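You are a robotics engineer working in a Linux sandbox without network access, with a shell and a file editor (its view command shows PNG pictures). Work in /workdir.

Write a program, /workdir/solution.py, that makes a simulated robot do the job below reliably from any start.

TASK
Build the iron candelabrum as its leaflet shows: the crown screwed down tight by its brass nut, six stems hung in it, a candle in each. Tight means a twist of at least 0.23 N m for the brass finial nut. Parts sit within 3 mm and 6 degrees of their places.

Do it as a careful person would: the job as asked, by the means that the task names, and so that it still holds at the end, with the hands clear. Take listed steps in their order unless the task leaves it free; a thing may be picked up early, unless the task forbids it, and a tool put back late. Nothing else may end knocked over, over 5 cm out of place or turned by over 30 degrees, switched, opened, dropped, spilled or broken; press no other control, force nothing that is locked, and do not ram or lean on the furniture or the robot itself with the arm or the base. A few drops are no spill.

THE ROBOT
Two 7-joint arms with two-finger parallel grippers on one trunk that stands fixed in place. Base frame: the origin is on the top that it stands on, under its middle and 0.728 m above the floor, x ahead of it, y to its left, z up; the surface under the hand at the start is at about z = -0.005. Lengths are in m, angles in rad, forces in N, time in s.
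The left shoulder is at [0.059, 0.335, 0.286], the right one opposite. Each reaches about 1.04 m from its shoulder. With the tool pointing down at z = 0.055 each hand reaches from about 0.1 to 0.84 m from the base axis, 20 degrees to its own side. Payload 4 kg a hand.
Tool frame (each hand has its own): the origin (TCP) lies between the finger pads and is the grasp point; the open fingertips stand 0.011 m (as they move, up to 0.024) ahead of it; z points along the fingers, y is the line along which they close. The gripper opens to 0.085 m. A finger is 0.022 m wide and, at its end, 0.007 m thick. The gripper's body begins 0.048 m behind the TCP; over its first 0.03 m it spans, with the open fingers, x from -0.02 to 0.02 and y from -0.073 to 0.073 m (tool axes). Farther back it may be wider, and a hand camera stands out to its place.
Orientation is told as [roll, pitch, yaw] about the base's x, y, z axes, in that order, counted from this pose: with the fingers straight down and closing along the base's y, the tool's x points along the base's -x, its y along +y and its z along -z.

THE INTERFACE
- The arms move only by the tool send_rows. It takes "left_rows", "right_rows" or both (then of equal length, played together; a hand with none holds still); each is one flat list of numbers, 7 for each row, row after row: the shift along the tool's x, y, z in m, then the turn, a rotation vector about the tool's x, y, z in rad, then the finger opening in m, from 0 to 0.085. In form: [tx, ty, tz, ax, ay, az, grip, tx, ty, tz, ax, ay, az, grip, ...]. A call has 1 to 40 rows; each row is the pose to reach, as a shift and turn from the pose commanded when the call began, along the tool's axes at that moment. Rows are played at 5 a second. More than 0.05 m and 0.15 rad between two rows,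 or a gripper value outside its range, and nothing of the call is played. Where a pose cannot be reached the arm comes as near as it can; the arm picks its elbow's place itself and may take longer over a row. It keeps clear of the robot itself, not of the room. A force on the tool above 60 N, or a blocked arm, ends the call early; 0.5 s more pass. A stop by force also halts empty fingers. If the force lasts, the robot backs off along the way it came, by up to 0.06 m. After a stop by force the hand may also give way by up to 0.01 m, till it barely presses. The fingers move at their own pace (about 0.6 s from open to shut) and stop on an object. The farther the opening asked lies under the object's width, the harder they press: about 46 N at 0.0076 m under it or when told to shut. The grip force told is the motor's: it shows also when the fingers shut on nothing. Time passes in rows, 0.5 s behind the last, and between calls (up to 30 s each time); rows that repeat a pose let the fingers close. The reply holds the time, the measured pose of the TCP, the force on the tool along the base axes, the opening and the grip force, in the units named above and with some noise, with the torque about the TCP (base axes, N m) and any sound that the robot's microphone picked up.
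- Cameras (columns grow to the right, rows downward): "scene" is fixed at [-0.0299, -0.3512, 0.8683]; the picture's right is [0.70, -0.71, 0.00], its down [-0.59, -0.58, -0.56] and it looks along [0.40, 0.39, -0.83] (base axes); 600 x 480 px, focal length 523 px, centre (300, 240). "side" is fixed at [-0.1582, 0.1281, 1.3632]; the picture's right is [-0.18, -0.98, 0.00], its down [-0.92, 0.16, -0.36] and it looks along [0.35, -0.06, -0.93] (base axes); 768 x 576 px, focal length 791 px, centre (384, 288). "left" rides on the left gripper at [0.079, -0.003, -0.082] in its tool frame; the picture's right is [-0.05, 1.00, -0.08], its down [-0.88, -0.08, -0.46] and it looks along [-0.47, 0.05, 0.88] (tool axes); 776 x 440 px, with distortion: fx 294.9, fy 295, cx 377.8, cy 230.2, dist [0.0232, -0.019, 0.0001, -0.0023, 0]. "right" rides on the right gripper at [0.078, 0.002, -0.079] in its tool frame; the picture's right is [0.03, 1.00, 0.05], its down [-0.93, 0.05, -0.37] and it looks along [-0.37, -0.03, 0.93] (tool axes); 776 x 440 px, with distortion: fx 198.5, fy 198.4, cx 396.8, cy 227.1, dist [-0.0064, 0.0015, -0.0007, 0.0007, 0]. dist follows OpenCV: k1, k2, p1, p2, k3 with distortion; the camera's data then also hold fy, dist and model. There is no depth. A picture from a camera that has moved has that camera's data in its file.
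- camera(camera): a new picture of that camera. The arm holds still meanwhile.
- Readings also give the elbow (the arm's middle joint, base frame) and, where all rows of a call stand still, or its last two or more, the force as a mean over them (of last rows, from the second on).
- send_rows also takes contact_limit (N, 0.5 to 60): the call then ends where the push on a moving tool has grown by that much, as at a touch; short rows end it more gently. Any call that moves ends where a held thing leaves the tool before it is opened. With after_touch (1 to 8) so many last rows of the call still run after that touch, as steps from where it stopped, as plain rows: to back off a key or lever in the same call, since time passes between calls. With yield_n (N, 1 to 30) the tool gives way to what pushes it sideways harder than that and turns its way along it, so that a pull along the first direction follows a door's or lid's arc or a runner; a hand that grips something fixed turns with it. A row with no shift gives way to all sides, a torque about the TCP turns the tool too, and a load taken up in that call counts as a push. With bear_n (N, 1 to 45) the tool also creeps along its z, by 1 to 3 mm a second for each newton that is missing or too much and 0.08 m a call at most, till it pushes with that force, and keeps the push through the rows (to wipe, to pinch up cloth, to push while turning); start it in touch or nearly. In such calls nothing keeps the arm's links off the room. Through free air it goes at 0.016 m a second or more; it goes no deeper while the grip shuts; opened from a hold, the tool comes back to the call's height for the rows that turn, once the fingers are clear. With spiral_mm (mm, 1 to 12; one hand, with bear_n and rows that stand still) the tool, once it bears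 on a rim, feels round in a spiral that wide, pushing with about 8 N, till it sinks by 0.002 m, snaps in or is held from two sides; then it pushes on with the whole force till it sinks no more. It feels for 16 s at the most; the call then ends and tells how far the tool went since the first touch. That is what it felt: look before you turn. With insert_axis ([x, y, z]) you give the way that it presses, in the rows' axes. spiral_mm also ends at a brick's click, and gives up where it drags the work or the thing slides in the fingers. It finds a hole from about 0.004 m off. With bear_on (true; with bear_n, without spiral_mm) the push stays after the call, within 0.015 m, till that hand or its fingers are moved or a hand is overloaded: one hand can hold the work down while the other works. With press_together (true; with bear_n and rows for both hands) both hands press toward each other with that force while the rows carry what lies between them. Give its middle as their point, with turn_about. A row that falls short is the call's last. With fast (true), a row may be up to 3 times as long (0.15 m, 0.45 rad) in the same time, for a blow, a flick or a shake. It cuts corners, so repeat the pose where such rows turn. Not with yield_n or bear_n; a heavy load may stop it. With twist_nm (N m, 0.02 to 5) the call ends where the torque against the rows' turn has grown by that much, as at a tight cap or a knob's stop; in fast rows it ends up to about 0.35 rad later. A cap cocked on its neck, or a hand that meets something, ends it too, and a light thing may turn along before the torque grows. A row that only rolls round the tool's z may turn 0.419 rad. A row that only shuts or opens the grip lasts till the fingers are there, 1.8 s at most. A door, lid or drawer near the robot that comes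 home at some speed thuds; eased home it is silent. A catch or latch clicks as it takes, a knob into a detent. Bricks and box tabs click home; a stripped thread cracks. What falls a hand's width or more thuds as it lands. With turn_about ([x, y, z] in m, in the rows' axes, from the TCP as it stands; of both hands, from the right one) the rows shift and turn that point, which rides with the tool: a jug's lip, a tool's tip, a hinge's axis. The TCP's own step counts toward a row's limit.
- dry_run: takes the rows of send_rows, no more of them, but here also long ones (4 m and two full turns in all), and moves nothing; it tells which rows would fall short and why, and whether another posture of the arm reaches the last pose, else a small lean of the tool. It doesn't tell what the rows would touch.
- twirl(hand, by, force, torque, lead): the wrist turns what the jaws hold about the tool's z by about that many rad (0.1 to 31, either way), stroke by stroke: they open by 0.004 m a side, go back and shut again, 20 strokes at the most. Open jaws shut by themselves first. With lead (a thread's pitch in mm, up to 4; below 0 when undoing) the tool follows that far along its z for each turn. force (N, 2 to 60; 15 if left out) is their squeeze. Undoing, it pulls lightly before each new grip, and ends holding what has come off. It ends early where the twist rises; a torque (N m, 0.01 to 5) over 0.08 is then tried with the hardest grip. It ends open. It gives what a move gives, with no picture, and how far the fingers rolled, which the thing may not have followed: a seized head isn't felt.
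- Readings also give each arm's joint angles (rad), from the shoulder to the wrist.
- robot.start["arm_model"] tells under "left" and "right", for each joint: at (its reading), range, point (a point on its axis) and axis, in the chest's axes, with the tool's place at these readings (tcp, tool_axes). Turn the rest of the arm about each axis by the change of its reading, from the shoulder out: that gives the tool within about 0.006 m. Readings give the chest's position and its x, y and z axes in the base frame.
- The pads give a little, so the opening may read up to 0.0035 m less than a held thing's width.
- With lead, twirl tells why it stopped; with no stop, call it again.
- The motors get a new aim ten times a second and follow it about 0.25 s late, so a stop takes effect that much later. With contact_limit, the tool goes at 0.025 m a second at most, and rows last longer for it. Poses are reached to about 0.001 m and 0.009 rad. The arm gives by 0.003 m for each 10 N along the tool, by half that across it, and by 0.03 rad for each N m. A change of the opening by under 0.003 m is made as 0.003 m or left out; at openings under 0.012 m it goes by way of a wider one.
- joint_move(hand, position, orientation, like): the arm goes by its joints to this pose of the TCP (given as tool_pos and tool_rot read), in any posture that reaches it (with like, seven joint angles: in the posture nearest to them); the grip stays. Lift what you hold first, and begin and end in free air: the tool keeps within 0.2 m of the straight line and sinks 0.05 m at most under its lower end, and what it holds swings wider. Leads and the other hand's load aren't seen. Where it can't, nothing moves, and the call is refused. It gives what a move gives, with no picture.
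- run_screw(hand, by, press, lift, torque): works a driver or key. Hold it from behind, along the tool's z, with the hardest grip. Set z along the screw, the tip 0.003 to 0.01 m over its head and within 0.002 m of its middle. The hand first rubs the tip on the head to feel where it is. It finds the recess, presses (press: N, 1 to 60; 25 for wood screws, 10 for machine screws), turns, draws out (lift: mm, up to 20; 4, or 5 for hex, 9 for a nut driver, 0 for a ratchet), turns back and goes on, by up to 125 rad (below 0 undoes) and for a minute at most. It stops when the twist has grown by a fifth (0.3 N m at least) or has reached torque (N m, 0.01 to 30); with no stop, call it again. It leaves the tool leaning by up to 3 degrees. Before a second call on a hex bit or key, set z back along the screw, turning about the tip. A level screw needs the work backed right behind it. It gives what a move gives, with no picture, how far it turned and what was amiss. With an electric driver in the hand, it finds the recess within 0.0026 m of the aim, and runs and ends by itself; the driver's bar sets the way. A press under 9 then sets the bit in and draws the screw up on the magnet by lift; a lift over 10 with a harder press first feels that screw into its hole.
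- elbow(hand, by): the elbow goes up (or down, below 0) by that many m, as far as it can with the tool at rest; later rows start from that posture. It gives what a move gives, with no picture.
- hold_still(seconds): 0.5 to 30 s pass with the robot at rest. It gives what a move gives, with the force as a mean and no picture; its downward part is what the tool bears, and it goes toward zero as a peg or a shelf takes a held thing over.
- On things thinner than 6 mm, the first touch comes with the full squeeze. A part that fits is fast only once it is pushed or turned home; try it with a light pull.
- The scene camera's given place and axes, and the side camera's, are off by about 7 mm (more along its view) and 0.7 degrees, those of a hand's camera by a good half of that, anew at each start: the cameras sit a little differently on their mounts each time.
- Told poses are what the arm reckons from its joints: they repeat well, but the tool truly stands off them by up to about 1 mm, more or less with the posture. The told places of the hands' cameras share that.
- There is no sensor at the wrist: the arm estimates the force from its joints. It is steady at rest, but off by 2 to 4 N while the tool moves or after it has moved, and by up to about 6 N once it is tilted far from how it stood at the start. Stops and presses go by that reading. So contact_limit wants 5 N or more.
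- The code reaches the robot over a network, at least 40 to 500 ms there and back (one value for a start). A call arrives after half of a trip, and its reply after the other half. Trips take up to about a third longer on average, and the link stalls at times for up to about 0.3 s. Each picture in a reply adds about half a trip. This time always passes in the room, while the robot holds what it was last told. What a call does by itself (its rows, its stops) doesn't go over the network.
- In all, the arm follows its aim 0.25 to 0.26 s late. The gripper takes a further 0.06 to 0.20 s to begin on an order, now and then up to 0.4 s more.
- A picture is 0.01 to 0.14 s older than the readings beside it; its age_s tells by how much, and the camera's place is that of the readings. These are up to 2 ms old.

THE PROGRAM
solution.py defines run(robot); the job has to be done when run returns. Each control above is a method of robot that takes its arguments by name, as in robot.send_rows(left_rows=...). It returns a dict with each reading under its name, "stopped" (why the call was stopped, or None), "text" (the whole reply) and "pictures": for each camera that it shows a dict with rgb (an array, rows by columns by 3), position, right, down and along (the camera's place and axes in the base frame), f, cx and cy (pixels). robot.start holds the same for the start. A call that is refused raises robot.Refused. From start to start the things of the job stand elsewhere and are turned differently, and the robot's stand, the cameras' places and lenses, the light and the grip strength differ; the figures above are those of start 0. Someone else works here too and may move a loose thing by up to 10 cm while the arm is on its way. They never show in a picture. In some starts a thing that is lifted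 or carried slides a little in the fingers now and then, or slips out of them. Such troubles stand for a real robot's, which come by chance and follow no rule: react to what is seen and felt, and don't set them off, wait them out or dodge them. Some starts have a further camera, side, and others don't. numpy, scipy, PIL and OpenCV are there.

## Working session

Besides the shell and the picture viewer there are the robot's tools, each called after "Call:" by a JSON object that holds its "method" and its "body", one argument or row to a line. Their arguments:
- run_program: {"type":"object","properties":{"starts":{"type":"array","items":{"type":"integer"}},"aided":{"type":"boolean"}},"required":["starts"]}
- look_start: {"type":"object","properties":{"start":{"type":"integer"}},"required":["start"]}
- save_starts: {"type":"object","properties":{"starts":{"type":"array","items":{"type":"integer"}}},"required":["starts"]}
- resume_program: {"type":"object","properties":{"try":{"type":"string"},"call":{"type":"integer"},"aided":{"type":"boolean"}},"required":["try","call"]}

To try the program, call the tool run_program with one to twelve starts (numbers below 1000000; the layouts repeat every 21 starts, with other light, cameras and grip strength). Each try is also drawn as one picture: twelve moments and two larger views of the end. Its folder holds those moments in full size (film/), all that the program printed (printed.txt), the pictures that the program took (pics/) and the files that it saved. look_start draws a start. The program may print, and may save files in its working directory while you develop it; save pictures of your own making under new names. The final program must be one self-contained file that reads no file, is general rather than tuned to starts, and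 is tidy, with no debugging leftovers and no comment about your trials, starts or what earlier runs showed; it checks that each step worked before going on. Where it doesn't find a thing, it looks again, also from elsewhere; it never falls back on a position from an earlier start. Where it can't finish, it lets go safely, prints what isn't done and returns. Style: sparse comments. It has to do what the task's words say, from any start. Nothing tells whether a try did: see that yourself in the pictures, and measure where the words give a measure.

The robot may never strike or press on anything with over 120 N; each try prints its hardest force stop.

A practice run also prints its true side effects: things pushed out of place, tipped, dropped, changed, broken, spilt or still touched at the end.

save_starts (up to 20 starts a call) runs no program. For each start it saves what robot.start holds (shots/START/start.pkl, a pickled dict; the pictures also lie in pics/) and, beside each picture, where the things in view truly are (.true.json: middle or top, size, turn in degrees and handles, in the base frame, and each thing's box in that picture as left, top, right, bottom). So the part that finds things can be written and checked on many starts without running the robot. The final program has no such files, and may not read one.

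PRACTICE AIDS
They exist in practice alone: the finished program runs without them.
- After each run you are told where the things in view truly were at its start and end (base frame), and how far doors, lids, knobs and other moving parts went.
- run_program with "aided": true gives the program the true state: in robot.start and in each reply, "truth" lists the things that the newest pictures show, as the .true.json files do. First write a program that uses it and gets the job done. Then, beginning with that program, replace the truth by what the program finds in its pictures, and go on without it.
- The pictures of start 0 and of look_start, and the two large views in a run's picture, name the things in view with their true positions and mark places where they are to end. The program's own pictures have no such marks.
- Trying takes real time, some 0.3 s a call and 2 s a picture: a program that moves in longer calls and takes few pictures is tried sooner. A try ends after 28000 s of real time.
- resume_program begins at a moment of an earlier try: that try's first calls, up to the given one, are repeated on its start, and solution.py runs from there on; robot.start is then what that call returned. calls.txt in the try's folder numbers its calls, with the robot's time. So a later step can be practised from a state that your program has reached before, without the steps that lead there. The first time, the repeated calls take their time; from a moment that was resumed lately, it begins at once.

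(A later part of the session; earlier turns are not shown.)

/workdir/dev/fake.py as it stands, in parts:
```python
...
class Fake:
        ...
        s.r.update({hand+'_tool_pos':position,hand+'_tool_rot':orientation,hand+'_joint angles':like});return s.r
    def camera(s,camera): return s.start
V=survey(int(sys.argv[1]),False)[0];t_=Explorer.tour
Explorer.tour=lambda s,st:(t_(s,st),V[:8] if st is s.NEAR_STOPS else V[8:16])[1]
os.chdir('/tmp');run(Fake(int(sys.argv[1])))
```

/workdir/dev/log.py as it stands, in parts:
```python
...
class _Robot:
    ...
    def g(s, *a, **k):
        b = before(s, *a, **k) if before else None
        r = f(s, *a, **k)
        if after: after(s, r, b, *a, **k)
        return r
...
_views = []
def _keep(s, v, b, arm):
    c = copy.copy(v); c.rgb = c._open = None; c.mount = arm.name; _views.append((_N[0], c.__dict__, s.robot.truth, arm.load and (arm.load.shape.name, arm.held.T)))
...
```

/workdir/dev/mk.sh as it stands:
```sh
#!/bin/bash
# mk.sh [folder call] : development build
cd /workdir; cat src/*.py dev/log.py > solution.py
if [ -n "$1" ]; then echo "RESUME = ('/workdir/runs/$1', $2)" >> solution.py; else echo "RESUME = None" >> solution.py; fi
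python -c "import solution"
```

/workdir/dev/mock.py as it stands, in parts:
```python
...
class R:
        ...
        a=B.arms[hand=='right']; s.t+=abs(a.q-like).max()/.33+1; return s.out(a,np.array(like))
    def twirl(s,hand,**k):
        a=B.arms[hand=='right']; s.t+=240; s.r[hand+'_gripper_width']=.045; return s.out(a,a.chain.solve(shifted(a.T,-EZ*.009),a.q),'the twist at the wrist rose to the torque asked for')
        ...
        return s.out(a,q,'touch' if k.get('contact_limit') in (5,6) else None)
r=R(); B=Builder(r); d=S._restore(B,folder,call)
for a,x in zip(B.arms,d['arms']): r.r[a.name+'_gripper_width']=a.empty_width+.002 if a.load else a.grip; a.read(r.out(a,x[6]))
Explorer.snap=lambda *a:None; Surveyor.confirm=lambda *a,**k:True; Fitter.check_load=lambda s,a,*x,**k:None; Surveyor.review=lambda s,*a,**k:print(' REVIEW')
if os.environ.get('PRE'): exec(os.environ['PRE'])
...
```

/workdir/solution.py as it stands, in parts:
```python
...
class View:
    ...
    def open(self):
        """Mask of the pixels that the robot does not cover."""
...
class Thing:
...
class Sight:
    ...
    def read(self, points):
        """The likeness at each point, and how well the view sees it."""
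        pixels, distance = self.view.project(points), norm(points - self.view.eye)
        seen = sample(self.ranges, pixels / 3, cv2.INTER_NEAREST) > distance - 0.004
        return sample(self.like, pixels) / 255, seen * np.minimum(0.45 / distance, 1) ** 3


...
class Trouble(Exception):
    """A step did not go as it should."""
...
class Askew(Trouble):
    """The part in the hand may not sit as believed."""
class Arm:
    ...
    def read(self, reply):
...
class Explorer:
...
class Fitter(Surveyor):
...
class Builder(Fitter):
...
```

Call:
{"method": "run_program", "body": {
  "starts": [2,14,3,4,5,6,7,8],
  "aided": true
}}

```text
start 2: the program ran to its end; ended at 7 s after 4 calls; force stops 0; side effects: none; picture: runs/016_start2/film.png
truly, at the start (base frame, m): candelabrum foot middle [0.292, -0.224, 0.063], turned 144.0 degrees; iron crown ring middle [0.245, 0.088, 0.007], turned -22.0 degrees; iron candle stem middle [0.377, -0.36, 0.06], turned -86.0 degrees; thin dinner candle middle [0.26, -0.329, 0.043], turned -86.0 degrees; iron candle stem middle [0.381, -0.426, 0.06], turned -86.0 degrees; thin dinner candle middle [0.263, -0.374, 0.043], turned -86.0 degrees; iron candle stem middle [0.386, -0.491, 0.06], turned -86.0 degrees; thin dinner candle middle [0.266, -0.42, 0.043], turned -86.0 degrees; iron candle stem middle [0.442, -0.356, 0.06], turned -86.0 degrees; thin dinner candle middle [0.269, -0.465, 0.043], turned -86.0 degrees; iron candle stem middle [0.447, -0.422, 0.06], turned -86.0 degrees; thin dinner candle middle [0.272, -0.511, 0.043], turned -86.0 degrees; iron candle stem middle [0.451, -0.487, 0.06], turned -86.0 degrees; thin dinner candle middle [0.275, -0.556, 0.043], turned -86.0 degrees; brass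 finial nut middle [0.233, -0.049, 0.009], turned -10.0 degrees; candelabrum leaflet middle [0.494, -0.08, 0.114], turned -86.0 degrees
truly, at the end (base frame, m): candelabrum foot middle [0.292, -0.224, 0.063], turned 144.0 degrees; iron crown ring middle [0.245, 0.088, 0.007], turned -22.0 degrees; iron candle stem middle [0.377, -0.36, 0.06], turned -86.0 degrees; thin dinner candle middle [0.26, -0.329, 0.043], turned -86.0 degrees; iron candle stem middle [0.381, -0.426, 0.06], turned -86.0 degrees; thin dinner candle middle [0.263, -0.374, 0.043], turned -86.0 degrees; iron candle stem middle [0.386, -0.491, 0.06], turned -86.0 degrees; thin dinner candle middle [0.266, -0.42, 0.043], turned -86.0 degrees; iron candle stem middle [0.442, -0.356, 0.06], turned -86.0 degrees; thin dinner candle middle [0.269, -0.465, 0.043], turned -86.0 degrees; iron candle stem middle [0.447, -0.422, 0.06], turned -86.0 degrees; thin dinner candle middle [0.272, -0.511, 0.043], turned -86.0 degrees; iron candle stem middle [0.451, -0.487, 0.06], turned -86.0 degrees; thin dinner candle middle [0.275, -0.556, 0.043], turned -86.0 degrees; brass finial nut middle [0.233, -0.049, 0.009], turned -10.0 degrees; oak stave middle [0.259, 0.451, 0.088], turned -86.0 degrees

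start 14: the program ran to its end; ended at 6 s after 4 calls; force stops 0; side effects: none; picture: runs/016_start14/film.png
truly, at the start (base frame, m): candelabrum foot middle [0.333, 0.028, 0.061], turned 8.0 degrees; iron crown ring middle [0.329, 0.368, 0.005], turned -74.0 degrees; iron candle stem middle [0.338, -0.112, 0.058], turned -94.0 degrees; thin dinner candle middle [0.217, -0.066, 0.04], turned -94.0 degrees; iron candle stem middle [0.333, -0.177, 0.058], turned -94.0 degrees; thin dinner candle middle [0.214, -0.111, 0.04], turned -94.0 degrees; iron candle stem middle [0.329, -0.242, 0.058], turned -94.0 degrees; thin dinner candle middle [0.211, -0.156, 0.04], turned -94.0 degrees; iron candle stem middle [0.403, -0.116, 0.058], turned -94.0 degrees; thin dinner candle middle [0.208, -0.201, 0.04], turned -94.0 degrees; iron candle stem middle [0.472, -0.17, 0.009], turned -136.0 degrees; thin dinner candle middle [0.205, -0.246, 0.04], turned -94.0 degrees; iron candle stem middle [0.535, -0.24, 0.009], turned -29.0 degrees; thin dinner candle middle [0.202, -0.291, 0.04], turned -94.0 degrees; brass finial nut middle [0.129, 0.177, 0.007], turned -29.0 degrees; small red wine bottle middle [0.173, -0.512, 0.022], turned 86.0 degrees
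truly, at the end (base frame, m): candelabrum foot middle [0.333, 0.028, 0.061], turned 8.0 degrees; iron crown ring middle [0.329, 0.368, 0.005], turned -74.0 degrees; iron candle stem middle [0.338, -0.112, 0.058], turned -94.0 degrees; thin dinner candle middle [0.217, -0.066, 0.04], turned -94.0 degrees; iron candle stem middle [0.333, -0.177, 0.058], turned -94.0 degrees; thin dinner candle middle [0.214, -0.111, 0.04], turned -94.0 degrees; iron candle stem middle [0.329, -0.242, 0.058], turned -94.0 degrees; thin dinner candle middle [0.211, -0.156, 0.04], turned -94.0 degrees; iron candle stem middle [0.403, -0.116, 0.058], turned -94.0 degrees; thin dinner candle middle [0.208, -0.201, 0.04], turned -94.0 degrees; iron candle stem middle [0.472, -0.17, 0.009], turned -136.0 degrees; thin dinner candle middle [0.205, -0.246, 0.04], turned -94.0 degrees; iron candle stem middle [0.535, -0.24, 0.009], turned -29.0 degrees; thin dinner candle middle [0.202, -0.291, 0.04], turned -94.0 degrees; brass finial nut middle [0.129, 0.177, 0.007], turned -29.0 degrees; small red wine bottle middle [0.173, -0.512, 0.022], turned 86.0 degrees

start 3: the program ran to its end; ended at 8 s after 4 calls; force stops 0; side effects: none; picture: runs/016_start3/film.png
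truly, at the start (base frame, m): candelabrum foot middle [0.305, 0.04, 0.059], turned 68.0 degrees; iron crown ring middle [0.3, 0.368, 0.004], turned -169.0 degrees; iron candle stem middle [0.375, -0.138, 0.056], turned -92.0 degrees; thin dinner candle middle [0.263, -0.096, 0.039], turned -92.0 degrees; iron candle stem middle [0.373, -0.202, 0.056], turned -92.0 degrees; thin dinner candle middle [0.262, -0.141, 0.039], turned -92.0 degrees; iron candle stem middle [0.371, -0.267, 0.056], turned -92.0 degrees; thin dinner candle middle [0.26, -0.186, 0.039], turned -92.0 degrees; iron candle stem middle [0.499, -0.136, 0.007], turned -165.0 degrees; thin dinner candle middle [0.259, -0.231, 0.039], turned -92.0 degrees; iron candle stem middle [0.58, -0.218, 0.007], turned -94.0 degrees; thin dinner candle middle [0.258, -0.276, 0.039], turned -92.0 degrees; iron candle stem middle [0.436, -0.269, 0.056], turned -92.0 degrees; thin dinner candle middle [0.256, -0.32, 0.039], turned -92.0 degrees; brass finial nut middle [0.218, 0.201, 0.005], turned 70.0 degrees; candelabrum leaflet middle [0.556, 0.119, 0.118], turned -94.0 degrees
truly, at the end (base frame, m): candelabrum foot middle [0.305, 0.04, 0.059], turned 68.0 degrees; iron crown ring middle [0.3, 0.368, 0.004], turned -169.0 degrees; iron candle stem middle [0.375, -0.138, 0.056], turned -92.0 degrees; thin dinner candle middle [0.263, -0.096, 0.039], turned -92.0 degrees; iron candle stem middle [0.373, -0.202, 0.056], turned -92.0 degrees; thin dinner candle middle [0.262, -0.141, 0.039], turned -92.0 degrees; iron candle stem middle [0.371, -0.267, 0.056], turned -92.0 degrees; thin dinner candle middle [0.26, -0.186, 0.039], turned -92.0 degrees; iron candle stem middle [0.499, -0.136, 0.007],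 turned -165.0 degrees; thin dinner candle middle [0.259, -0.231, 0.039], turned -92.0 degrees; iron candle stem middle [0.58, -0.218, 0.007], turned -94.0 degrees; thin dinner candle middle [0.258, -0.276, 0.039], turned -92.0 degrees; iron candle stem middle [0.436, -0.269, 0.056], turned -92.0 degrees; thin dinner candle middle [0.256, -0.32, 0.039], turned -92.0 degrees; brass finial nut middle [0.218, 0.201, 0.005], turned 70.0 degrees; candelabrum leaflet middle [0.556, 0.119, 0.118], turned -94.0 degrees

start 4: the program ran to its end; ended at 6 s after 4 calls; force stops 0; side effects: none; picture: runs/016_start4/film.png
truly, at the start (base frame, m): candelabrum foot middle [0.334, -0.243, 0.068], turned -106.0 degrees; iron crown ring middle [0.216, 0.102, 0.009], turned 33.0 degrees; iron candle stem middle [0.378, -0.411, 0.065], turned -84.0 degrees; thin dinner candle middle [0.249, -0.383, 0.046], turned -84.0 degrees; iron candle stem middle [0.385, -0.479, 0.065], turned -84.0 degrees; thin dinner candle middle [0.254, -0.43, 0.046], turned -84.0 degrees; iron candle stem middle [0.384, -0.591, 0.065], turned 126.0 degrees; thin dinner candle middle [0.259, -0.478, 0.046], turned -84.0 degrees; iron candle stem middle [0.586, -0.412, 0.013], turned 93.0 degrees; thin dinner candle middle [0.264, -0.525, 0.046], turned -84.0 degrees; iron candle stem middle [0.453, -0.472, 0.065], turned -84.0 degrees; thin dinner candle middle [0.268, -0.572, 0.046], turned -84.0 degrees; iron candle stem middle [0.527, -0.572, 0.013], turned 167.0 degrees; thin dinner candle middle [0.273, -0.619, 0.046], turned -84.0 degrees; brass finial nut middle [0.274, -0.079, 0.011], turned 70.0 degrees; turned oak post middle [0.083, -0.876, 0.065], turned -84.0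 degrees
truly, at the end (base frame, m): candelabrum foot middle [0.334, -0.243, 0.068], turned -106.0 degrees; iron crown ring middle [0.216, 0.102, 0.009], turned 33.0 degrees; iron candle stem middle [0.378, -0.411, 0.065], turned -84.0 degrees; thin dinner candle middle [0.249, -0.383, 0.046], turned -84.0 degrees; iron candle stem middle [0.385, -0.479, 0.065], turned -84.0 degrees; thin dinner candle middle [0.254, -0.43, 0.046], turned -84.0 degrees; iron candle stem middle [0.384, -0.591, 0.065], turned 126.0 degrees; thin dinner candle middle [0.259, -0.478, 0.046], turned -84.0 degrees; iron candle stem middle [0.586, -0.412, 0.013], turned 93.0 degrees; thin dinner candle middle [0.264, -0.525, 0.046], turned -84.0 degrees; iron candle stem middle [0.453, -0.472, 0.065], turned -84.0 degrees; thin dinner candle middle [0.268, -0.572, 0.046], turned -84.0 degrees; iron candle stem middle [0.527, -0.572, 0.013], turned 167.0 degrees; thin dinner candle middle [0.273, -0.619, 0.046], turned -84.0 degrees; brass finial nut middle [0.274, -0.079, 0.011], turned 70.0 degrees; turned oak post middle [0.083, -0.876, 0.065], turned -84.0 degrees

start 5: the program ran to its end; ended at 7 s after 4 calls; force stops 0; side effects: none; picture: runs/016_start5/film.png
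truly, at the start (base frame, m): candelabrum foot middle [0.284, 0.1, 0.071], turned 39.0 degrees; iron crown ring middle [0.337, 0.433, 0.012], turned -103.0 degrees; iron candle stem middle [0.341, -0.085, 0.068], turned -93.0 degrees; thin dinner candle middle [0.218, -0.036, 0.049], turned -93.0 degrees; iron candle stem middle [0.337, -0.153, 0.068], turned -93.0 degrees; thin dinner candle middle [0.215, -0.084, 0.049], turned -93.0 degrees; iron candle stem middle [0.333, -0.222, 0.068], turned -93.0 degrees; thin dinner candle middle [0.213, -0.132, 0.049], turned -93.0 degrees; iron candle stem middle [0.516, -0.097, 0.016], turned -44.0 degrees; thin dinner candle middle [0.21, -0.18, 0.049], turned -93.0 degrees; iron candle stem middle [0.521, -0.177, 0.016], turned -65.0 degrees; thin dinner candle middle [0.207, -0.227, 0.049], turned -93.0 degrees; iron candle stem middle [0.443, -0.261, 0.016], turned -150.0 degrees; thin dinner candle middle [0.204, -0.275, 0.049], turned -93.0 degrees; brass finial nut middle [0.25, 0.262, 0.014], turned -60.0 degrees; candelabrum leaflet middle [0.579, 0.184, 0.138], turned -93.0 degrees
truly, at the end (base frame, m): candelabrum foot middle [0.284, 0.1, 0.071], turned 39.0 degrees; iron crown ring middle [0.337, 0.433, 0.012], turned -103.0 degrees; iron candle stem middle [0.341, -0.085, 0.068], turned -93.0 degrees; thin dinner candle middle [0.218, -0.036, 0.049], turned -93.0 degrees; iron candle stem middle [0.337, -0.153, 0.068], turned -93.0 degrees; thin dinner candle middle [0.215, -0.084, 0.049], turned -93.0 degrees; iron candle stem middle [0.333, -0.222, 0.068], turned -93.0 degrees; thin dinner candle middle [0.213, -0.132, 0.049], turned -93.0 degrees; iron candle stem middle [0.516, -0.097, 0.016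], turned -44.0 degrees; thin dinner candle middle [0.21, -0.18, 0.049], turned -93.0 degrees; iron candle stem middle [0.521, -0.177, 0.016], turned -65.0 degrees; thin dinner candle middle [0.207, -0.227, 0.049], turned -93.0 degrees; iron candle stem middle [0.443, -0.261, 0.016], turned -150.0 degrees; thin dinner candle middle [0.204, -0.275, 0.049], turned -93.0 degrees; brass finial nut middle [0.25, 0.262, 0.014], turned -60.0 degrees; candelabrum leaflet middle [0.579, 0.184, 0.138], turned -93.0 degrees

start 6: the program ran to its end; ended at 8 s after 4 calls; force stops 0; side effects: none; picture: runs/016_start6/film.png
truly, at the start (base frame, m): candelabrum foot middle [0.411, 0.219, 0.065], turned -157.0 degrees; iron crown ring middle [0.26, 0.434, 0.007], turned -7.0 degrees; iron candle stem middle [0.433, -0.047, 0.062], turned -85.0 degrees; thin dinner candle middle [0.303, -0.017, 0.044], turned -85.0 degrees; iron candle stem middle [0.439, -0.115, 0.062], turned -85.0 degrees; thin dinner candle middle [0.307, -0.064, 0.044], turned -85.0 degrees; iron candle stem middle [0.444, -0.183, 0.062], turned -85.0 degrees; thin dinner candle middle [0.312, -0.111, 0.044], turned -85.0 degrees; iron candle stem middle [0.501, -0.041, 0.062], turned -85.0 degrees; thin dinner candle middle [0.316, -0.159, 0.044], turned -85.0 degrees; iron candle stem middle [0.586, -0.081, 0.01], turned 32.0 degrees; thin dinner candle middle [0.32, -0.206, 0.044], turned -85.0 degrees; iron candle stem middle [0.546, -0.202, 0.062], turned -33.0 degrees; thin dinner candle middle [0.324, -0.253, 0.044], turned -85.0 degrees; brass finial nut middle [0.182, 0.147, 0.009], turned -117.0 degrees; candelabrum leaflet middle [0.615, 0.27, 0.114], turned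 -83.0 degrees
truly, at the end (base frame, m): candelabrum foot middle [0.411, 0.219, 0.065], turned -157.0 degrees; iron crown ring middle [0.26, 0.434, 0.007], turned -7.0 degrees; iron candle stem middle [0.433, -0.047, 0.062], turned -85.0 degrees; thin dinner candle middle [0.303, -0.017, 0.044], turned -85.0 degrees; iron candle stem middle [0.439, -0.115, 0.062], turned -85.0 degrees; thin dinner candle middle [0.307, -0.064, 0.044], turned -85.0 degrees; iron candle stem middle [0.444, -0.183, 0.062], turned -85.0 degrees; thin dinner candle middle [0.312, -0.111, 0.044], turned -85.0 degrees; iron candle stem middle [0.501, -0.041, 0.062], turned -85.0 degrees; thin dinner candle middle [0.316, -0.159, 0.044], turned -85.0 degrees; iron candle stem middle [0.586, -0.081, 0.01], turned 32.0 degrees; thin dinner candle middle [0.32, -0.206, 0.044], turned -85.0 degrees; iron candle stem middle [0.546, -0.202, 0.062], turned -33.0 degrees; thin dinner candle middle [0.324, -0.253, 0.044], turned -85.0 degrees; brass finial nut middle [0.182, 0.147, 0.009], turned -117.0 degrees

start 7: the program ran to its end; ended at 8 s after 4 calls; force stops 0; side effects: none; picture: runs/016_start7/film.png
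truly, at the start (base frame, m): candelabrum foot middle [0.223, 0.016, 0.064], turned 53.0 degrees; iron crown ring middle [0.266, 0.275, 0.007], turned 177.0 degrees; iron candle stem middle [0.274, -0.198, 0.062], turned -96.0 degrees; thin dinner candle middle [0.158, -0.146, 0.043], turned -96.0 degrees; iron candle stem middle [0.267, -0.265, 0.062], turned -96.0 degrees; thin dinner candle middle [0.154, -0.193, 0.043], turned -96.0 degrees; iron candle stem middle [0.26, -0.333, 0.062], turned -96.0 degrees; thin dinner candle middle [0.149, -0.24, 0.043], turned -96.0 degrees; iron candle stem middle [0.341, -0.205, 0.062], turned -96.0 degrees; thin dinner candle middle [0.144, -0.286, 0.043], turned -96.0 degrees; iron candle stem middle [0.439, -0.287, 0.011], turned -148.0 degrees; thin dinner candle middle [0.139, -0.333, 0.043], turned -96.0 degrees; iron candle stem middle [0.328, -0.339, 0.062], turned -96.0 degrees; thin dinner candle middle [0.135, -0.379, 0.043], turned -96.0 degrees; brass finial nut middle [0.075, 0.163, 0.009], turned -67.0 degrees; opened syrah bottle middle [0.405, -0.449, 0.146], turned 14.0 degrees
truly, at the end (base frame, m): candelabrum foot middle [0.223, 0.016, 0.064], turned 53.0 degrees; iron crown ring middle [0.266, 0.275, 0.007], turned 177.0 degrees; iron candle stem middle [0.274, -0.198, 0.062], turned -96.0 degrees; thin dinner candle middle [0.158, -0.146, 0.043], turned -96.0 degrees; iron candle stem middle [0.267, -0.265, 0.062], turned -96.0 degrees; thin dinner candle middle [0.154, -0.193, 0.043], turned -96.0 degrees; iron candle stem middle [0.26, -0.333, 0.062], turned -96.0 degrees; thin dinner candle middle [0.149, -0.24, 0.043], turned -96.0 degrees; iron candle stem middle [0.341, -0.205, 0.062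], turned -96.0 degrees; thin dinner candle middle [0.144, -0.286, 0.043], turned -96.0 degrees; iron candle stem middle [0.439, -0.287, 0.011], turned -148.0 degrees; thin dinner candle middle [0.139, -0.333, 0.043], turned -96.0 degrees; iron candle stem middle [0.328, -0.339, 0.062], turned -96.0 degrees; thin dinner candle middle [0.135, -0.379, 0.043], turned -96.0 degrees; brass finial nut middle [0.075, 0.163, 0.009], turned -67.0 degrees; opened syrah bottle middle [0.405, -0.449, 0.146], turned 14.0 degrees

start 8: the program ran to its end; ended at 7 s after 4 calls; force stops 0; side effects: none; picture: runs/016_start8/film.png
truly, at the start (base frame, m): candelabrum foot middle [0.342, 0.054, 0.07], turned -135.0 degrees; iron crown ring middle [0.415, 0.354, 0.008], turned -84.0 degrees; iron candle stem middle [0.43, -0.167, 0.067], turned -93.0 degrees; thin dinner candle middle [0.298, -0.117, 0.047], turned -93.0 degrees; iron candle stem middle [0.426, -0.239, 0.067], turned -93.0 degrees; thin dinner candle middle [0.295, -0.167, 0.047], turned -93.0 degrees; iron candle stem middle [0.422, -0.31, 0.067], turned -93.0 degrees; thin dinner candle middle [0.292, -0.217, 0.047], turned -93.0 degrees; iron candle stem middle [0.502, -0.171, 0.067], turned -93.0 degrees; thin dinner candle middle [0.289, -0.266, 0.047], turned -93.0 degrees; iron candle stem middle [0.498, -0.243, 0.067], turned -93.0 degrees; thin dinner candle middle [0.286, -0.316, 0.047], turned -93.0 degrees; iron candle stem middle [0.494, -0.315, 0.067], turned -93.0 degrees; thin dinner candle middle [0.283, -0.366, 0.047], turned -93.0 degrees; brass finial nut middle [0.136, 0.25, 0.01], turned 78.0 degrees; small red wine bottle middle [0.245, -0.61, 0.074], turned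 87.0 degrees
truly, at the end (base frame, m): candelabrum foot middle [0.342, 0.054, 0.07], turned -135.0 degrees; iron crown ring middle [0.415, 0.354, 0.008], turned -84.0 degrees; iron candle stem middle [0.43, -0.167, 0.067], turned -93.0 degrees; thin dinner candle middle [0.298, -0.117, 0.047], turned -93.0 degrees; iron candle stem middle [0.426, -0.239, 0.067], turned -93.0 degrees; thin dinner candle middle [0.295, -0.167, 0.047], turned -93.0 degrees; iron candle stem middle [0.422, -0.31, 0.067], turned -93.0 degrees; thin dinner candle middle [0.292, -0.217, 0.047], turned -93.0 degrees; iron candle stem middle [0.502, -0.171, 0.067], turned -93.0 degrees; thin dinner candle middle [0.289, -0.266, 0.047], turned -93.0 degrees; iron candle stem middle [0.498, -0.243, 0.067], turned -93.0 degrees; thin dinner candle middle [0.286, -0.316, 0.047], turned -93.0 degrees; iron candle stem middle [0.494, -0.315, 0.067], turned -93.0 degrees; thin dinner candle middle [0.283, -0.366, 0.047], turned -93.0 degrees; brass finial nut middle [0.136, 0.25, 0.01], turned 78.0 degrees; small red wine bottle middle [0.245, -0.61, 0.074], turned 87.0 degrees
```

```bash
cd /workdir && grep -v '^ *$' runs/016_start2/printed.txt | tail -8 | cut -c1-200
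```

```text
  File "solution.py", line 1661, in snap_from
    return [self.snap(arm, close)]
            ~~~~~~~~~^^^^^^^^^^^^
  File "solution.py", line 2265, in g
    if after: after(s, r, b, *a, **k)
              ~~~~~^^^^^^^^^^^^^^^^^^
TypeError: _keep() takes 4 positional arguments but 5 were given
END t7 cpu1 calls 4 pics 1
```

```bash
cd /workdir && sed -i 's/^def _keep(s, v, b, arm):/def _keep(s, v, b, arm, *_):/' dev/log.py && python - <<'E'
p='/workdir/dev/mock.py'; s=open(p).read()
s=s.replace("    def twirl(","""    def camera(s,camera):
        a=B.arms[camera=='right']; T=a.T@a.lens
        return dict(pictures={camera:dict(s.start['pictures'][camera],position=T[:3,3],right=T[:3,0],down=T[:3,1],along=T[:3,2])})
    def twirl(""")
s=s.replace("r=R(); B=Builder(r);","SMOKE=os.environ.get('SMOKE'); r=R(); B=Builder(S._Robot(r) if SMOKE else r);")
s=s.replace("Explorer.snap=lambda *a:None;","""if SMOKE:
    f0=S.fit
    def f(g,*a,**k): f0(g,*a,**k); return Thing(g.shape,g.T,g.size,.7)
    S.fit=f; c0=Fitter.check_load; n=[0]
    def c(s,a):
        n[0]+=1
        if n[0]==3: raise Askew('test')
        if n[0]==7: raise Trouble('test')
        return c0(s,a)
    Fitter.check_load=c
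else: Explorer.snap=lambda *a:None;""")
open(p,'w').write(s)
E
cat > dev/smoke.sh <<'E'
#!/bin/bash
cd /workdir; dev/mk.sh && OMP_NUM_THREADS=1 SMOKE=1 python dev/mock.py 014_start2 > /tmp/smoke.txt 2>&1; tail -${1:-4} /tmp/smoke.txt | cut -c1-160; python -m pyflakes solution.py 2>/dev/null | head
E
chmod +x dev/smoke.sh; time dev/smoke.sh 6; grep -c INSPECTED /tmp/smoke.txt
```

```text
   see candle [403.5 -135.2 133.3] t0.0 moved [0.7 3.6 -0.9] m0.20 n5  
   see candle [312.8 -82.8 133.3] t0.0 moved [0.9 -0.3 0.7] m0.17 n3  
   see candle [222.2 -135.2 133.3] t0.0 moved [1.8 3.1 -0.5] m0.18 n3  
 FOUND missing [] hints []
STEP at call 427 t0 cpu45 [1, 1, 6, 6]
UNDONE [] t1024 cpu45
1
real	0m46.453s
user	0m45.680s
sys	0m0.301s
```

Call:
{"method": "run_program", "body": {
  "starts": [2,14,3,4,5,6,7,8],
  "aided": true
}}

```text
start 2: the program ran to its end; ended at 1152 s after 426 calls; force stops 0; side effects: none; picture: runs/017_start2/film.png
truly, at the start (base frame, m): candelabrum foot middle [0.292, -0.224, 0.063], turned 144.0 degrees; iron crown ring middle [0.245, 0.088, 0.007], turned -22.0 degrees; iron candle stem middle [0.377, -0.36, 0.06], turned -86.0 degrees; thin dinner candle middle [0.26, -0.329, 0.043], turned -86.0 degrees; iron candle stem middle [0.381, -0.426, 0.06], turned -86.0 degrees; thin dinner candle middle [0.263, -0.374, 0.043], turned -86.0 degrees; iron candle stem middle [0.386, -0.491, 0.06], turned -86.0 degrees; thin dinner candle middle [0.266, -0.42, 0.043], turned -86.0 degrees; iron candle stem middle [0.442, -0.356, 0.06], turned -86.0 degrees; thin dinner candle middle [0.269, -0.465, 0.043], turned -86.0 degrees; iron candle stem middle [0.447, -0.422, 0.06], turned -86.0 degrees; thin dinner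 candle middle [0.272, -0.511, 0.043], turned -86.0 degrees; iron candle stem middle [0.451, -0.487, 0.06], turned -86.0 degrees; thin dinner candle middle [0.275, -0.556, 0.043], turned -86.0 degrees; brass finial nut middle [0.233, -0.049, 0.009], turned -10.0 degrees; candelabrum leaflet middle [0.494, -0.08, 0.114], turned -86.0 degrees
truly, at the end (base frame, m): candelabrum foot middle [0.288, -0.147, 0.063], turned 146.0 degrees; iron crown ring middle [0.288, -0.147, 0.121], turned 20.0 degrees; iron candle stem middle [0.368, -0.216, 0.101], turned -70.0 degrees; thin dinner candle middle [0.269, -0.251, 0.176], turned -85.0 degrees; iron candle stem middle [0.307, -0.045, 0.101], turned 5.0 degrees; thin dinner candle middle [0.369, -0.216, 0.176], turned -55.0 degrees; iron candle stem middle [0.269, -0.251, 0.101], turned -115.0 degrees; thin dinner candle middle [0.387, -0.112, 0.176], turned -10.0 degrees; iron candle stem middle [0.387, -0.112, 0.101], turned -56.0 degrees; thin dinner candle middle [0.19, -0.181, 0.177], turned -131.0 degrees; iron candle stem middle [0.209, -0.079, 0.101], turned 35.0 degrees; thin dinner candle middle [0.308, -0.045, 0.176], turned -40.0 degrees; iron candle stem middle [0.19, -0.182, 0.101], turned -83.0 degrees; thin dinner candle middle [0.209, -0.079, 0.176], turned 20.0 degrees; brass finial nut middle [0.288, -0.147, 0.14], turned 105.0 degrees; candelabrum leaflet middle [0.494, -0.08, 0.114], turned -86.0 degrees

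start 14: the program ran to its end; ended at 919 s after 364 calls; force stops 0; side effects: none; picture: runs/017_start14/film.png
truly, at the start (base frame, m): candelabrum foot middle [0.333, 0.028, 0.061], turned 8.0 degrees; iron crown ring middle [0.329, 0.368, 0.005], turned -74.0 degrees; iron candle stem middle [0.338, -0.112, 0.058], turned -94.0 degrees; thin dinner candle middle [0.217, -0.066, 0.04], turned -94.0 degrees; iron candle stem middle [0.333, -0.177, 0.058], turned -94.0 degrees; thin dinner candle middle [0.214, -0.111, 0.04], turned -94.0 degrees; iron candle stem middle [0.329, -0.242, 0.058], turned -94.0 degrees; thin dinner candle middle [0.211, -0.156, 0.04], turned -94.0 degrees; iron candle stem middle [0.403, -0.116, 0.058], turned -94.0 degrees; thin dinner candle middle [0.208, -0.201, 0.04], turned -94.0 degrees; iron candle stem middle [0.472, -0.17, 0.009], turned -136.0 degrees; thin dinner candle middle [0.205, -0.246, 0.04], turned -94.0 degrees; iron candle stem middle [0.535, -0.24, 0.009], turned -29.0 degrees; thin dinner candle middle [0.202, -0.291, 0.04], turned -94.0 degrees; brass finial nut middle [0.129, 0.177, 0.007], turned -29.0 degrees; opened merlot bottle middle [0.454, -0.375, 0.147], turned -15.0 degrees
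truly, at the end (base frame, m): candelabrum foot middle [0.333, 0.028, 0.061], turned 8.0 degrees; iron crown ring middle [0.334, 0.028, 0.118], turned -60.0 degrees; iron candle stem middle [0.23, 0.028, 0.099], turned -60.0 degrees; thin dinner candle middle [0.282, -0.062, 0.173], turned -90.0 degrees; iron candle stem middle [0.438, 0.028, 0.099], turned -80.0 degrees; thin dinner candle middle [0.23, 0.028, 0.173], turned -90.0 degrees; iron candle stem middle [0.283, 0.118, 0.099], turned -23.0 degrees; thin dinner candle middle [0.439, 0.029, 0.173], turned -60.0 degrees; iron candle stem middle [0.282, -0.062, 0.099], turned -45.0 degrees; thin dinner candle middle [0.387, 0.118, 0.173], turned -60.0 degrees; iron candle stem middle [0.397, -0.188, 0.009], turned -49.0 degrees; thin dinner candle middle [0.283, 0.118, 0.173], turned 39.0 degrees; iron candle stem middle [0.387, 0.118, 0.099], turned -117.0 degrees; thin dinner candle middle [0.202, -0.291, 0.04], turned -94.0 degrees; brass finial nut middle [0.333, 0.028, 0.137], turned -85.0 degrees; candelabrum leaflet middle [0.561, 0.208, 0.112], turned -94.0 degrees

start 3: the program ran to its end; ended at 1146 s after 441 calls; force stops 0; side effects: none; picture: runs/017_start3/film.png
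truly, at the start (base frame, m): candelabrum foot middle [0.305, 0.04, 0.059], turned 68.0 degrees; iron crown ring middle [0.3, 0.368, 0.004], turned -169.0 degrees; iron candle stem middle [0.375, -0.138, 0.056], turned -92.0 degrees; thin dinner candle middle [0.263, -0.096, 0.039], turned -92.0 degrees; iron candle stem middle [0.373, -0.202, 0.056], turned -92.0 degrees; thin dinner candle middle [0.262, -0.141, 0.039], turned -92.0 degrees; iron candle stem middle [0.371, -0.267, 0.056], turned -92.0 degrees; thin dinner candle middle [0.26, -0.186, 0.039], turned -92.0 degrees; iron candle stem middle [0.499, -0.136, 0.007], turned -165.0 degrees; thin dinner candle middle [0.259, -0.231, 0.039], turned -92.0 degrees; iron candle stem middle [0.58, -0.218, 0.007], turned -94.0 degrees; thin dinner candle middle [0.258, -0.276, 0.039], turned -92.0 degrees; iron candle stem middle [0.436, -0.269, 0.056], turned -92.0 degrees; thin dinner candle middle [0.256, -0.32, 0.039], turned -92.0 degrees; brass finial nut middle [0.218, 0.201, 0.005], turned 70.0 degrees; candelabrum leaflet middle [0.556, 0.119, 0.118], turned -94.0 degrees
truly, at the end (base frame, m): candelabrum foot middle [0.302, 0.042, 0.059], turned 66.0 degrees; iron crown ring middle [0.301, 0.042, 0.116], turned 117.0 degrees; iron candle stem middle [0.404, 0.037, 0.097], turned -80.0 degrees; thin dinner candle middle [0.244, -0.045, 0.171], turned -78.0 degrees; iron candle stem middle [0.244, -0.045, 0.097], turned -47.0 degrees; thin dinner candle middle [0.348, -0.051, 0.171], turned -69.0 degrees; iron candle stem middle [0.198, 0.047, 0.097], turned -63.0 degrees; thin dinner candle middle [0.405, 0.037, 0.171], turned -62.0 degrees; iron candle stem middle [0.348, -0.05, 0.097],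 turned -4.0 degrees; thin dinner candle middle [0.198, 0.047, 0.171], turned -64.0 degrees; iron candle stem middle [0.357, 0.128, 0.097], turned -57.0 degrees; thin dinner candle middle [0.357, 0.128, 0.171], turned -108.0 degrees; iron candle stem middle [0.253, 0.134, 0.097], turned -79.0 degrees; thin dinner candle middle [0.253, 0.134, 0.171], turned -78.0 degrees; brass finial nut middle [0.302, 0.042, 0.135], turned -65.0 degrees; candelabrum leaflet middle [0.556, 0.119, 0.118], turned -94.0 degrees

start 4: the program ran to its end; ended at 936 s after 365 calls; force stops 0; side effects: none; picture: runs/017_start4/film.png
truly, at the start (base frame, m): candelabrum foot middle [0.334, -0.243, 0.068], turned -106.0 degrees; iron crown ring middle [0.216, 0.102, 0.009], turned 33.0 degrees; iron candle stem middle [0.378, -0.411, 0.065], turned -84.0 degrees; thin dinner candle middle [0.249, -0.383, 0.046], turned -84.0 degrees; iron candle stem middle [0.385, -0.479, 0.065], turned -84.0 degrees; thin dinner candle middle [0.254, -0.43, 0.046], turned -84.0 degrees; iron candle stem middle [0.384, -0.591, 0.065], turned 126.0 degrees; thin dinner candle middle [0.259, -0.478, 0.046], turned -84.0 degrees; iron candle stem middle [0.586, -0.412, 0.013], turned 93.0 degrees; thin dinner candle middle [0.264, -0.525, 0.046], turned -84.0 degrees; iron candle stem middle [0.453, -0.472, 0.065], turned -84.0 degrees; thin dinner candle middle [0.268, -0.572, 0.046], turned -84.0 degrees; iron candle stem middle [0.527, -0.572, 0.013], turned 167.0 degrees; thin dinner candle middle [0.273, -0.619, 0.046], turned -84.0 degrees; brass finial nut middle [0.274, -0.079, 0.011], turned 70.0 degrees; turned oak post middle [0.083, -0.876, 0.065], turned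 -84.0 degrees
truly, at the end (base frame, m): candelabrum foot middle [0.334, -0.243, 0.068], turned -107.0 degrees; iron crown ring middle [0.334, -0.243, 0.128], turned 20.0 degrees; iron candle stem middle [0.251, -0.172, 0.108], turned -85.0 degrees; thin dinner candle middle [0.316, -0.351, 0.186], turned -85.0 degrees; iron candle stem middle [0.231, -0.281, 0.108], turned -70.0 degrees; thin dinner candle middle [0.418, -0.314, 0.186], turned -70.0 degrees; iron candle stem middle [0.437, -0.206, 0.108], turned -170.0 degrees; thin dinner candle middle [0.437, -0.206, 0.186], turned -84.0 degrees; iron candle stem middle [0.315, -0.35, 0.108], turned -153.0 degrees; thin dinner candle middle [0.354, -0.135, 0.186], turned -10.0 degrees; iron candle stem middle [0.418, -0.314, 0.108], turned -85.0 degrees; thin dinner candle middle [0.251, -0.172, 0.186], turned 5.0 degrees; iron candle stem middle [0.354, -0.135, 0.108], turned 155.0 degrees; thin dinner candle middle [0.231, -0.281, 0.186], turned -11.0 degrees; brass finial nut middle [0.334, -0.243, 0.148], turned 143.0 degrees; oak stave middle [0.099, 0.552, 0.098], turned -84.0 degrees

start 5: the program ran to its end; ended at 1169 s after 445 calls; force stops 0; side effects: none; picture: runs/017_start5/film.png
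truly, at the start (base frame, m): candelabrum foot middle [0.284, 0.1, 0.071], turned 39.0 degrees; iron crown ring middle [0.337, 0.433, 0.012], turned -103.0 degrees; iron candle stem middle [0.341, -0.085, 0.068], turned -93.0 degrees; thin dinner candle middle [0.218, -0.036, 0.049], turned -93.0 degrees; iron candle stem middle [0.337, -0.153, 0.068], turned -93.0 degrees; thin dinner candle middle [0.215, -0.084, 0.049], turned -93.0 degrees; iron candle stem middle [0.333, -0.222, 0.068], turned -93.0 degrees; thin dinner candle middle [0.213, -0.132, 0.049], turned -93.0 degrees; iron candle stem middle [0.516, -0.097, 0.016], turned -44.0 degrees; thin dinner candle middle [0.21, -0.18, 0.049], turned -93.0 degrees; iron candle stem middle [0.521, -0.177, 0.016], turned -65.0 degrees; thin dinner candle middle [0.207, -0.227, 0.049], turned -93.0 degrees; iron candle stem middle [0.443, -0.261, 0.016], turned -150.0 degrees; thin dinner candle middle [0.204, -0.275, 0.049], turned -93.0 degrees; brass finial nut middle [0.25, 0.262, 0.014], turned -60.0 degrees; candelabrum leaflet middle [0.579, 0.184, 0.138], turned -93.0 degrees
truly, at the end (base frame, m): candelabrum foot middle [0.284, 0.1, 0.071], turned -15.0 degrees; iron crown ring middle [0.285, 0.1, 0.131], turned -174.0 degrees; iron candle stem middle [0.394, 0.111, 0.111], turned -44.0 degrees; thin dinner candle middle [0.239, -0.001, 0.19], turned -99.0 degrees; iron candle stem middle [0.24, -0.001, 0.111], turned -24.0 degrees; thin dinner candle middle [0.35, 0.011, 0.19], turned -69.0 degrees; iron candle stem middle [0.176, 0.088, 0.111], turned -69.0 degrees; thin dinner candle middle [0.395, 0.112, 0.19], turned -60.0 degrees; iron candle stem middle [0.35, 0.011, 0.111], turned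 165.0 degrees; thin dinner candle middle [0.176, 0.088, 0.19], turned -69.0 degrees; iron candle stem middle [0.219, 0.189, 0.111], turned 86.0 degrees; thin dinner candle middle [0.33, 0.2, 0.19], turned -83.0 degrees; iron candle stem middle [0.329, 0.2, 0.111], turned 160.0 degrees; thin dinner candle middle [0.219, 0.19, 0.19], turned 6.0 degrees; brass finial nut middle [0.284, 0.1, 0.151], turned -76.0 degrees; candelabrum leaflet middle [0.579, 0.184, 0.138], turned -93.0 degrees

start 6: the program ran to its end; ended at 1098 s after 411 calls; force stops 0; side effects: none; picture: runs/017_start6/film.png
truly, at the start (base frame, m): candelabrum foot middle [0.411, 0.219, 0.065], turned -157.0 degrees; iron crown ring middle [0.26, 0.434, 0.007], turned -7.0 degrees; iron candle stem middle [0.433, -0.047, 0.062], turned -85.0 degrees; thin dinner candle middle [0.303, -0.017, 0.044], turned -85.0 degrees; iron candle stem middle [0.439, -0.115, 0.062], turned -85.0 degrees; thin dinner candle middle [0.307, -0.064, 0.044], turned -85.0 degrees; iron candle stem middle [0.444, -0.183, 0.062], turned -85.0 degrees; thin dinner candle middle [0.312, -0.111, 0.044], turned -85.0 degrees; iron candle stem middle [0.501, -0.041, 0.062], turned -85.0 degrees; thin dinner candle middle [0.316, -0.159, 0.044], turned -85.0 degrees; iron candle stem middle [0.586, -0.081, 0.01], turned 32.0 degrees; thin dinner candle middle [0.32, -0.206, 0.044], turned -85.0 degrees; iron candle stem middle [0.546, -0.202, 0.062], turned -33.0 degrees; thin dinner candle middle [0.324, -0.253, 0.044], turned -85.0 degrees; brass finial nut middle [0.182, 0.147, 0.009], turned -117.0 degrees; candelabrum leaflet middle [0.615, 0.27, 0.114], turned -83.0 degrees
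truly, at the end (base frame, m): candelabrum foot middle [0.411, 0.219, 0.065], turned -157.0 degrees; iron crown ring middle [0.411, 0.218, 0.125], turned -10.0 degrees; iron candle stem middle [0.519, 0.199, 0.105], turned -49.0 degrees; thin dinner candle middle [0.341, 0.134, 0.183], turned -70.0 degrees; iron candle stem middle [0.341, 0.134, 0.105], turned 5.0 degrees; thin dinner candle middle [0.448, 0.115, 0.183], turned -85.0 degrees; iron candle stem middle [0.448, 0.115, 0.105], turned -40.0 degrees; thin dinner candle middle [0.52, 0.199, 0.183], turned -34.0 degrees; iron candle stem middle [0.481, 0.301, 0.105], turned -25.0 degrees; thin dinner candle middle [0.481, 0.301, 0.183], turned -17.0 degrees; iron candle stem middle [0.374, 0.32, 0.105], turned -166.0 degrees; thin dinner candle middle [0.304, 0.236, 0.183], turned -55.0 degrees; iron candle stem middle [0.304, 0.236, 0.105], turned 4.0 degrees; thin dinner candle middle [0.374, 0.32, 0.183], turned -55.0 degrees; brass finial nut middle [0.411, 0.219, 0.145], turned 100.0 degrees; candelabrum leaflet middle [0.615, 0.27, 0.114], turned -83.0 degrees

start 7: the program ran to its end; ended at 1037 s after 401 calls; force stops 0; side effects: none; picture: runs/017_start7/film.png
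truly, at the start (base frame, m): candelabrum foot middle [0.223, 0.016, 0.064], turned 53.0 degrees; iron crown ring middle [0.266, 0.275, 0.007], turned 177.0 degrees; iron candle stem middle [0.274, -0.198, 0.062], turned -96.0 degrees; thin dinner candle middle [0.158, -0.146, 0.043], turned -96.0 degrees; iron candle stem middle [0.267, -0.265, 0.062], turned -96.0 degrees; thin dinner candle middle [0.154, -0.193, 0.043], turned -96.0 degrees; iron candle stem middle [0.26, -0.333, 0.062], turned -96.0 degrees; thin dinner candle middle [0.149, -0.24, 0.043], turned -96.0 degrees; iron candle stem middle [0.341, -0.205, 0.062], turned -96.0 degrees; thin dinner candle middle [0.144, -0.286, 0.043], turned -96.0 degrees; iron candle stem middle [0.439, -0.287, 0.011], turned -148.0 degrees; thin dinner candle middle [0.139, -0.333, 0.043], turned -96.0 degrees; iron candle stem middle [0.328, -0.339, 0.062], turned -96.0 degrees; thin dinner candle middle [0.135, -0.379, 0.043], turned -96.0 degrees; brass finial nut middle [0.075, 0.163, 0.009], turned -67.0 degrees; opened syrah bottle middle [0.405, -0.449, 0.146], turned 14.0 degrees
truly, at the end (base frame, m): candelabrum foot middle [0.223, 0.016, 0.064], turned 53.0 degrees; iron crown ring middle [0.223, 0.015, 0.124], turned -160.0 degrees; iron candle stem middle [0.305, -0.054, 0.104], turned -85.0 degrees; thin dinner candle middle [0.204, -0.091, 0.181], turned -100.0 degrees; iron candle stem middle [0.122, -0.022, 0.104], turned -160.0 degrees; thin dinner candle middle [0.304, -0.054, 0.181], turned -70.0 degrees; iron candle stem middle [0.325, 0.053, 0.104], turned -25.0 degrees; thin dinner candle middle [0.123, -0.022, 0.181], turned -114.0 degrees; iron candle stem middle [0.204, -0.091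, 0.104], turned -114.0 degrees; thin dinner candle middle [0.325, 0.053, 0.181], turned -115.0 degrees; iron candle stem middle [0.241, 0.122, 0.104], turned -146.0 degrees; thin dinner candle middle [0.24, 0.122, 0.181], turned -73.0 degrees; iron candle stem middle [0.141, 0.084, 0.104], turned -99.0 degrees; thin dinner candle middle [0.141, 0.084, 0.181], turned -70.0 degrees; brass finial nut middle [0.223, 0.016, 0.144], turned 86.0 degrees; candelabrum leaflet middle [0.518, 0.045, 0.126], turned -96.0 degrees

start 8: the program ran to its end; ended at 1135 s after 372 calls; force stops 0; side effects: cb stem3 is still touched; picture: runs/017_start8/film.png
truly, at the start (base frame, m): candelabrum foot middle [0.342, 0.054, 0.07], turned -135.0 degrees; iron crown ring middle [0.415, 0.354, 0.008], turned -84.0 degrees; iron candle stem middle [0.43, -0.167, 0.067], turned -93.0 degrees; thin dinner candle middle [0.298, -0.117, 0.047], turned -93.0 degrees; iron candle stem middle [0.426, -0.239, 0.067], turned -93.0 degrees; thin dinner candle middle [0.295, -0.167, 0.047], turned -93.0 degrees; iron candle stem middle [0.422, -0.31, 0.067], turned -93.0 degrees; thin dinner candle middle [0.292, -0.217, 0.047], turned -93.0 degrees; iron candle stem middle [0.502, -0.171, 0.067], turned -93.0 degrees; thin dinner candle middle [0.289, -0.266, 0.047], turned -93.0 degrees; iron candle stem middle [0.498, -0.243, 0.067], turned -93.0 degrees; thin dinner candle middle [0.286, -0.316, 0.047], turned -93.0 degrees; iron candle stem middle [0.494, -0.315, 0.067], turned -93.0 degrees; thin dinner candle middle [0.283, -0.366, 0.047], turned -93.0 degrees; brass finial nut middle [0.136, 0.25, 0.01], turned 78.0 degrees; small red wine bottle middle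 [0.245, -0.61, 0.074], turned 87.0 degrees
truly, at the end (base frame, m): candelabrum foot middle [0.339, 0.059, 0.07], turned 142.0 degrees; iron crown ring middle [0.339, 0.059, 0.133], turned -173.0 degrees; iron candle stem middle [0.329, 0.351, 0.013], turned 61.0 degrees; thin dinner candle middle [0.298, -0.117, 0.047], turned -93.0 degrees; iron candle stem middle [0.426, -0.239, 0.067], turned -93.0 degrees; thin dinner candle middle [0.295, -0.167, 0.047], turned -93.0 degrees; iron candle stem middle [0.422, -0.31, 0.067], turned -93.0 degrees; thin dinner candle middle [0.292, -0.217, 0.047], turned -93.0 degrees; iron candle stem middle [0.253, 0.134, 0.105], turned 111.0 degrees; thin dinner candle middle [0.289, -0.266, 0.047], turned -93.0 degrees; iron candle stem middle [0.498, -0.243, 0.067], turned -93.0 degrees; thin dinner candle middle [0.286, -0.316, 0.047], turned -93.0 degrees; iron candle stem middle [0.494, -0.315, 0.067], turned -93.0 degrees; thin dinner candle middle [0.283, -0.366, 0.047], turned -93.0 degrees; brass finial nut middle [0.339, 0.059, 0.154], turned 35.0 degrees; opened syrah bottle middle [0.256, 0.523, 0.165], turned 82.0 degrees
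```

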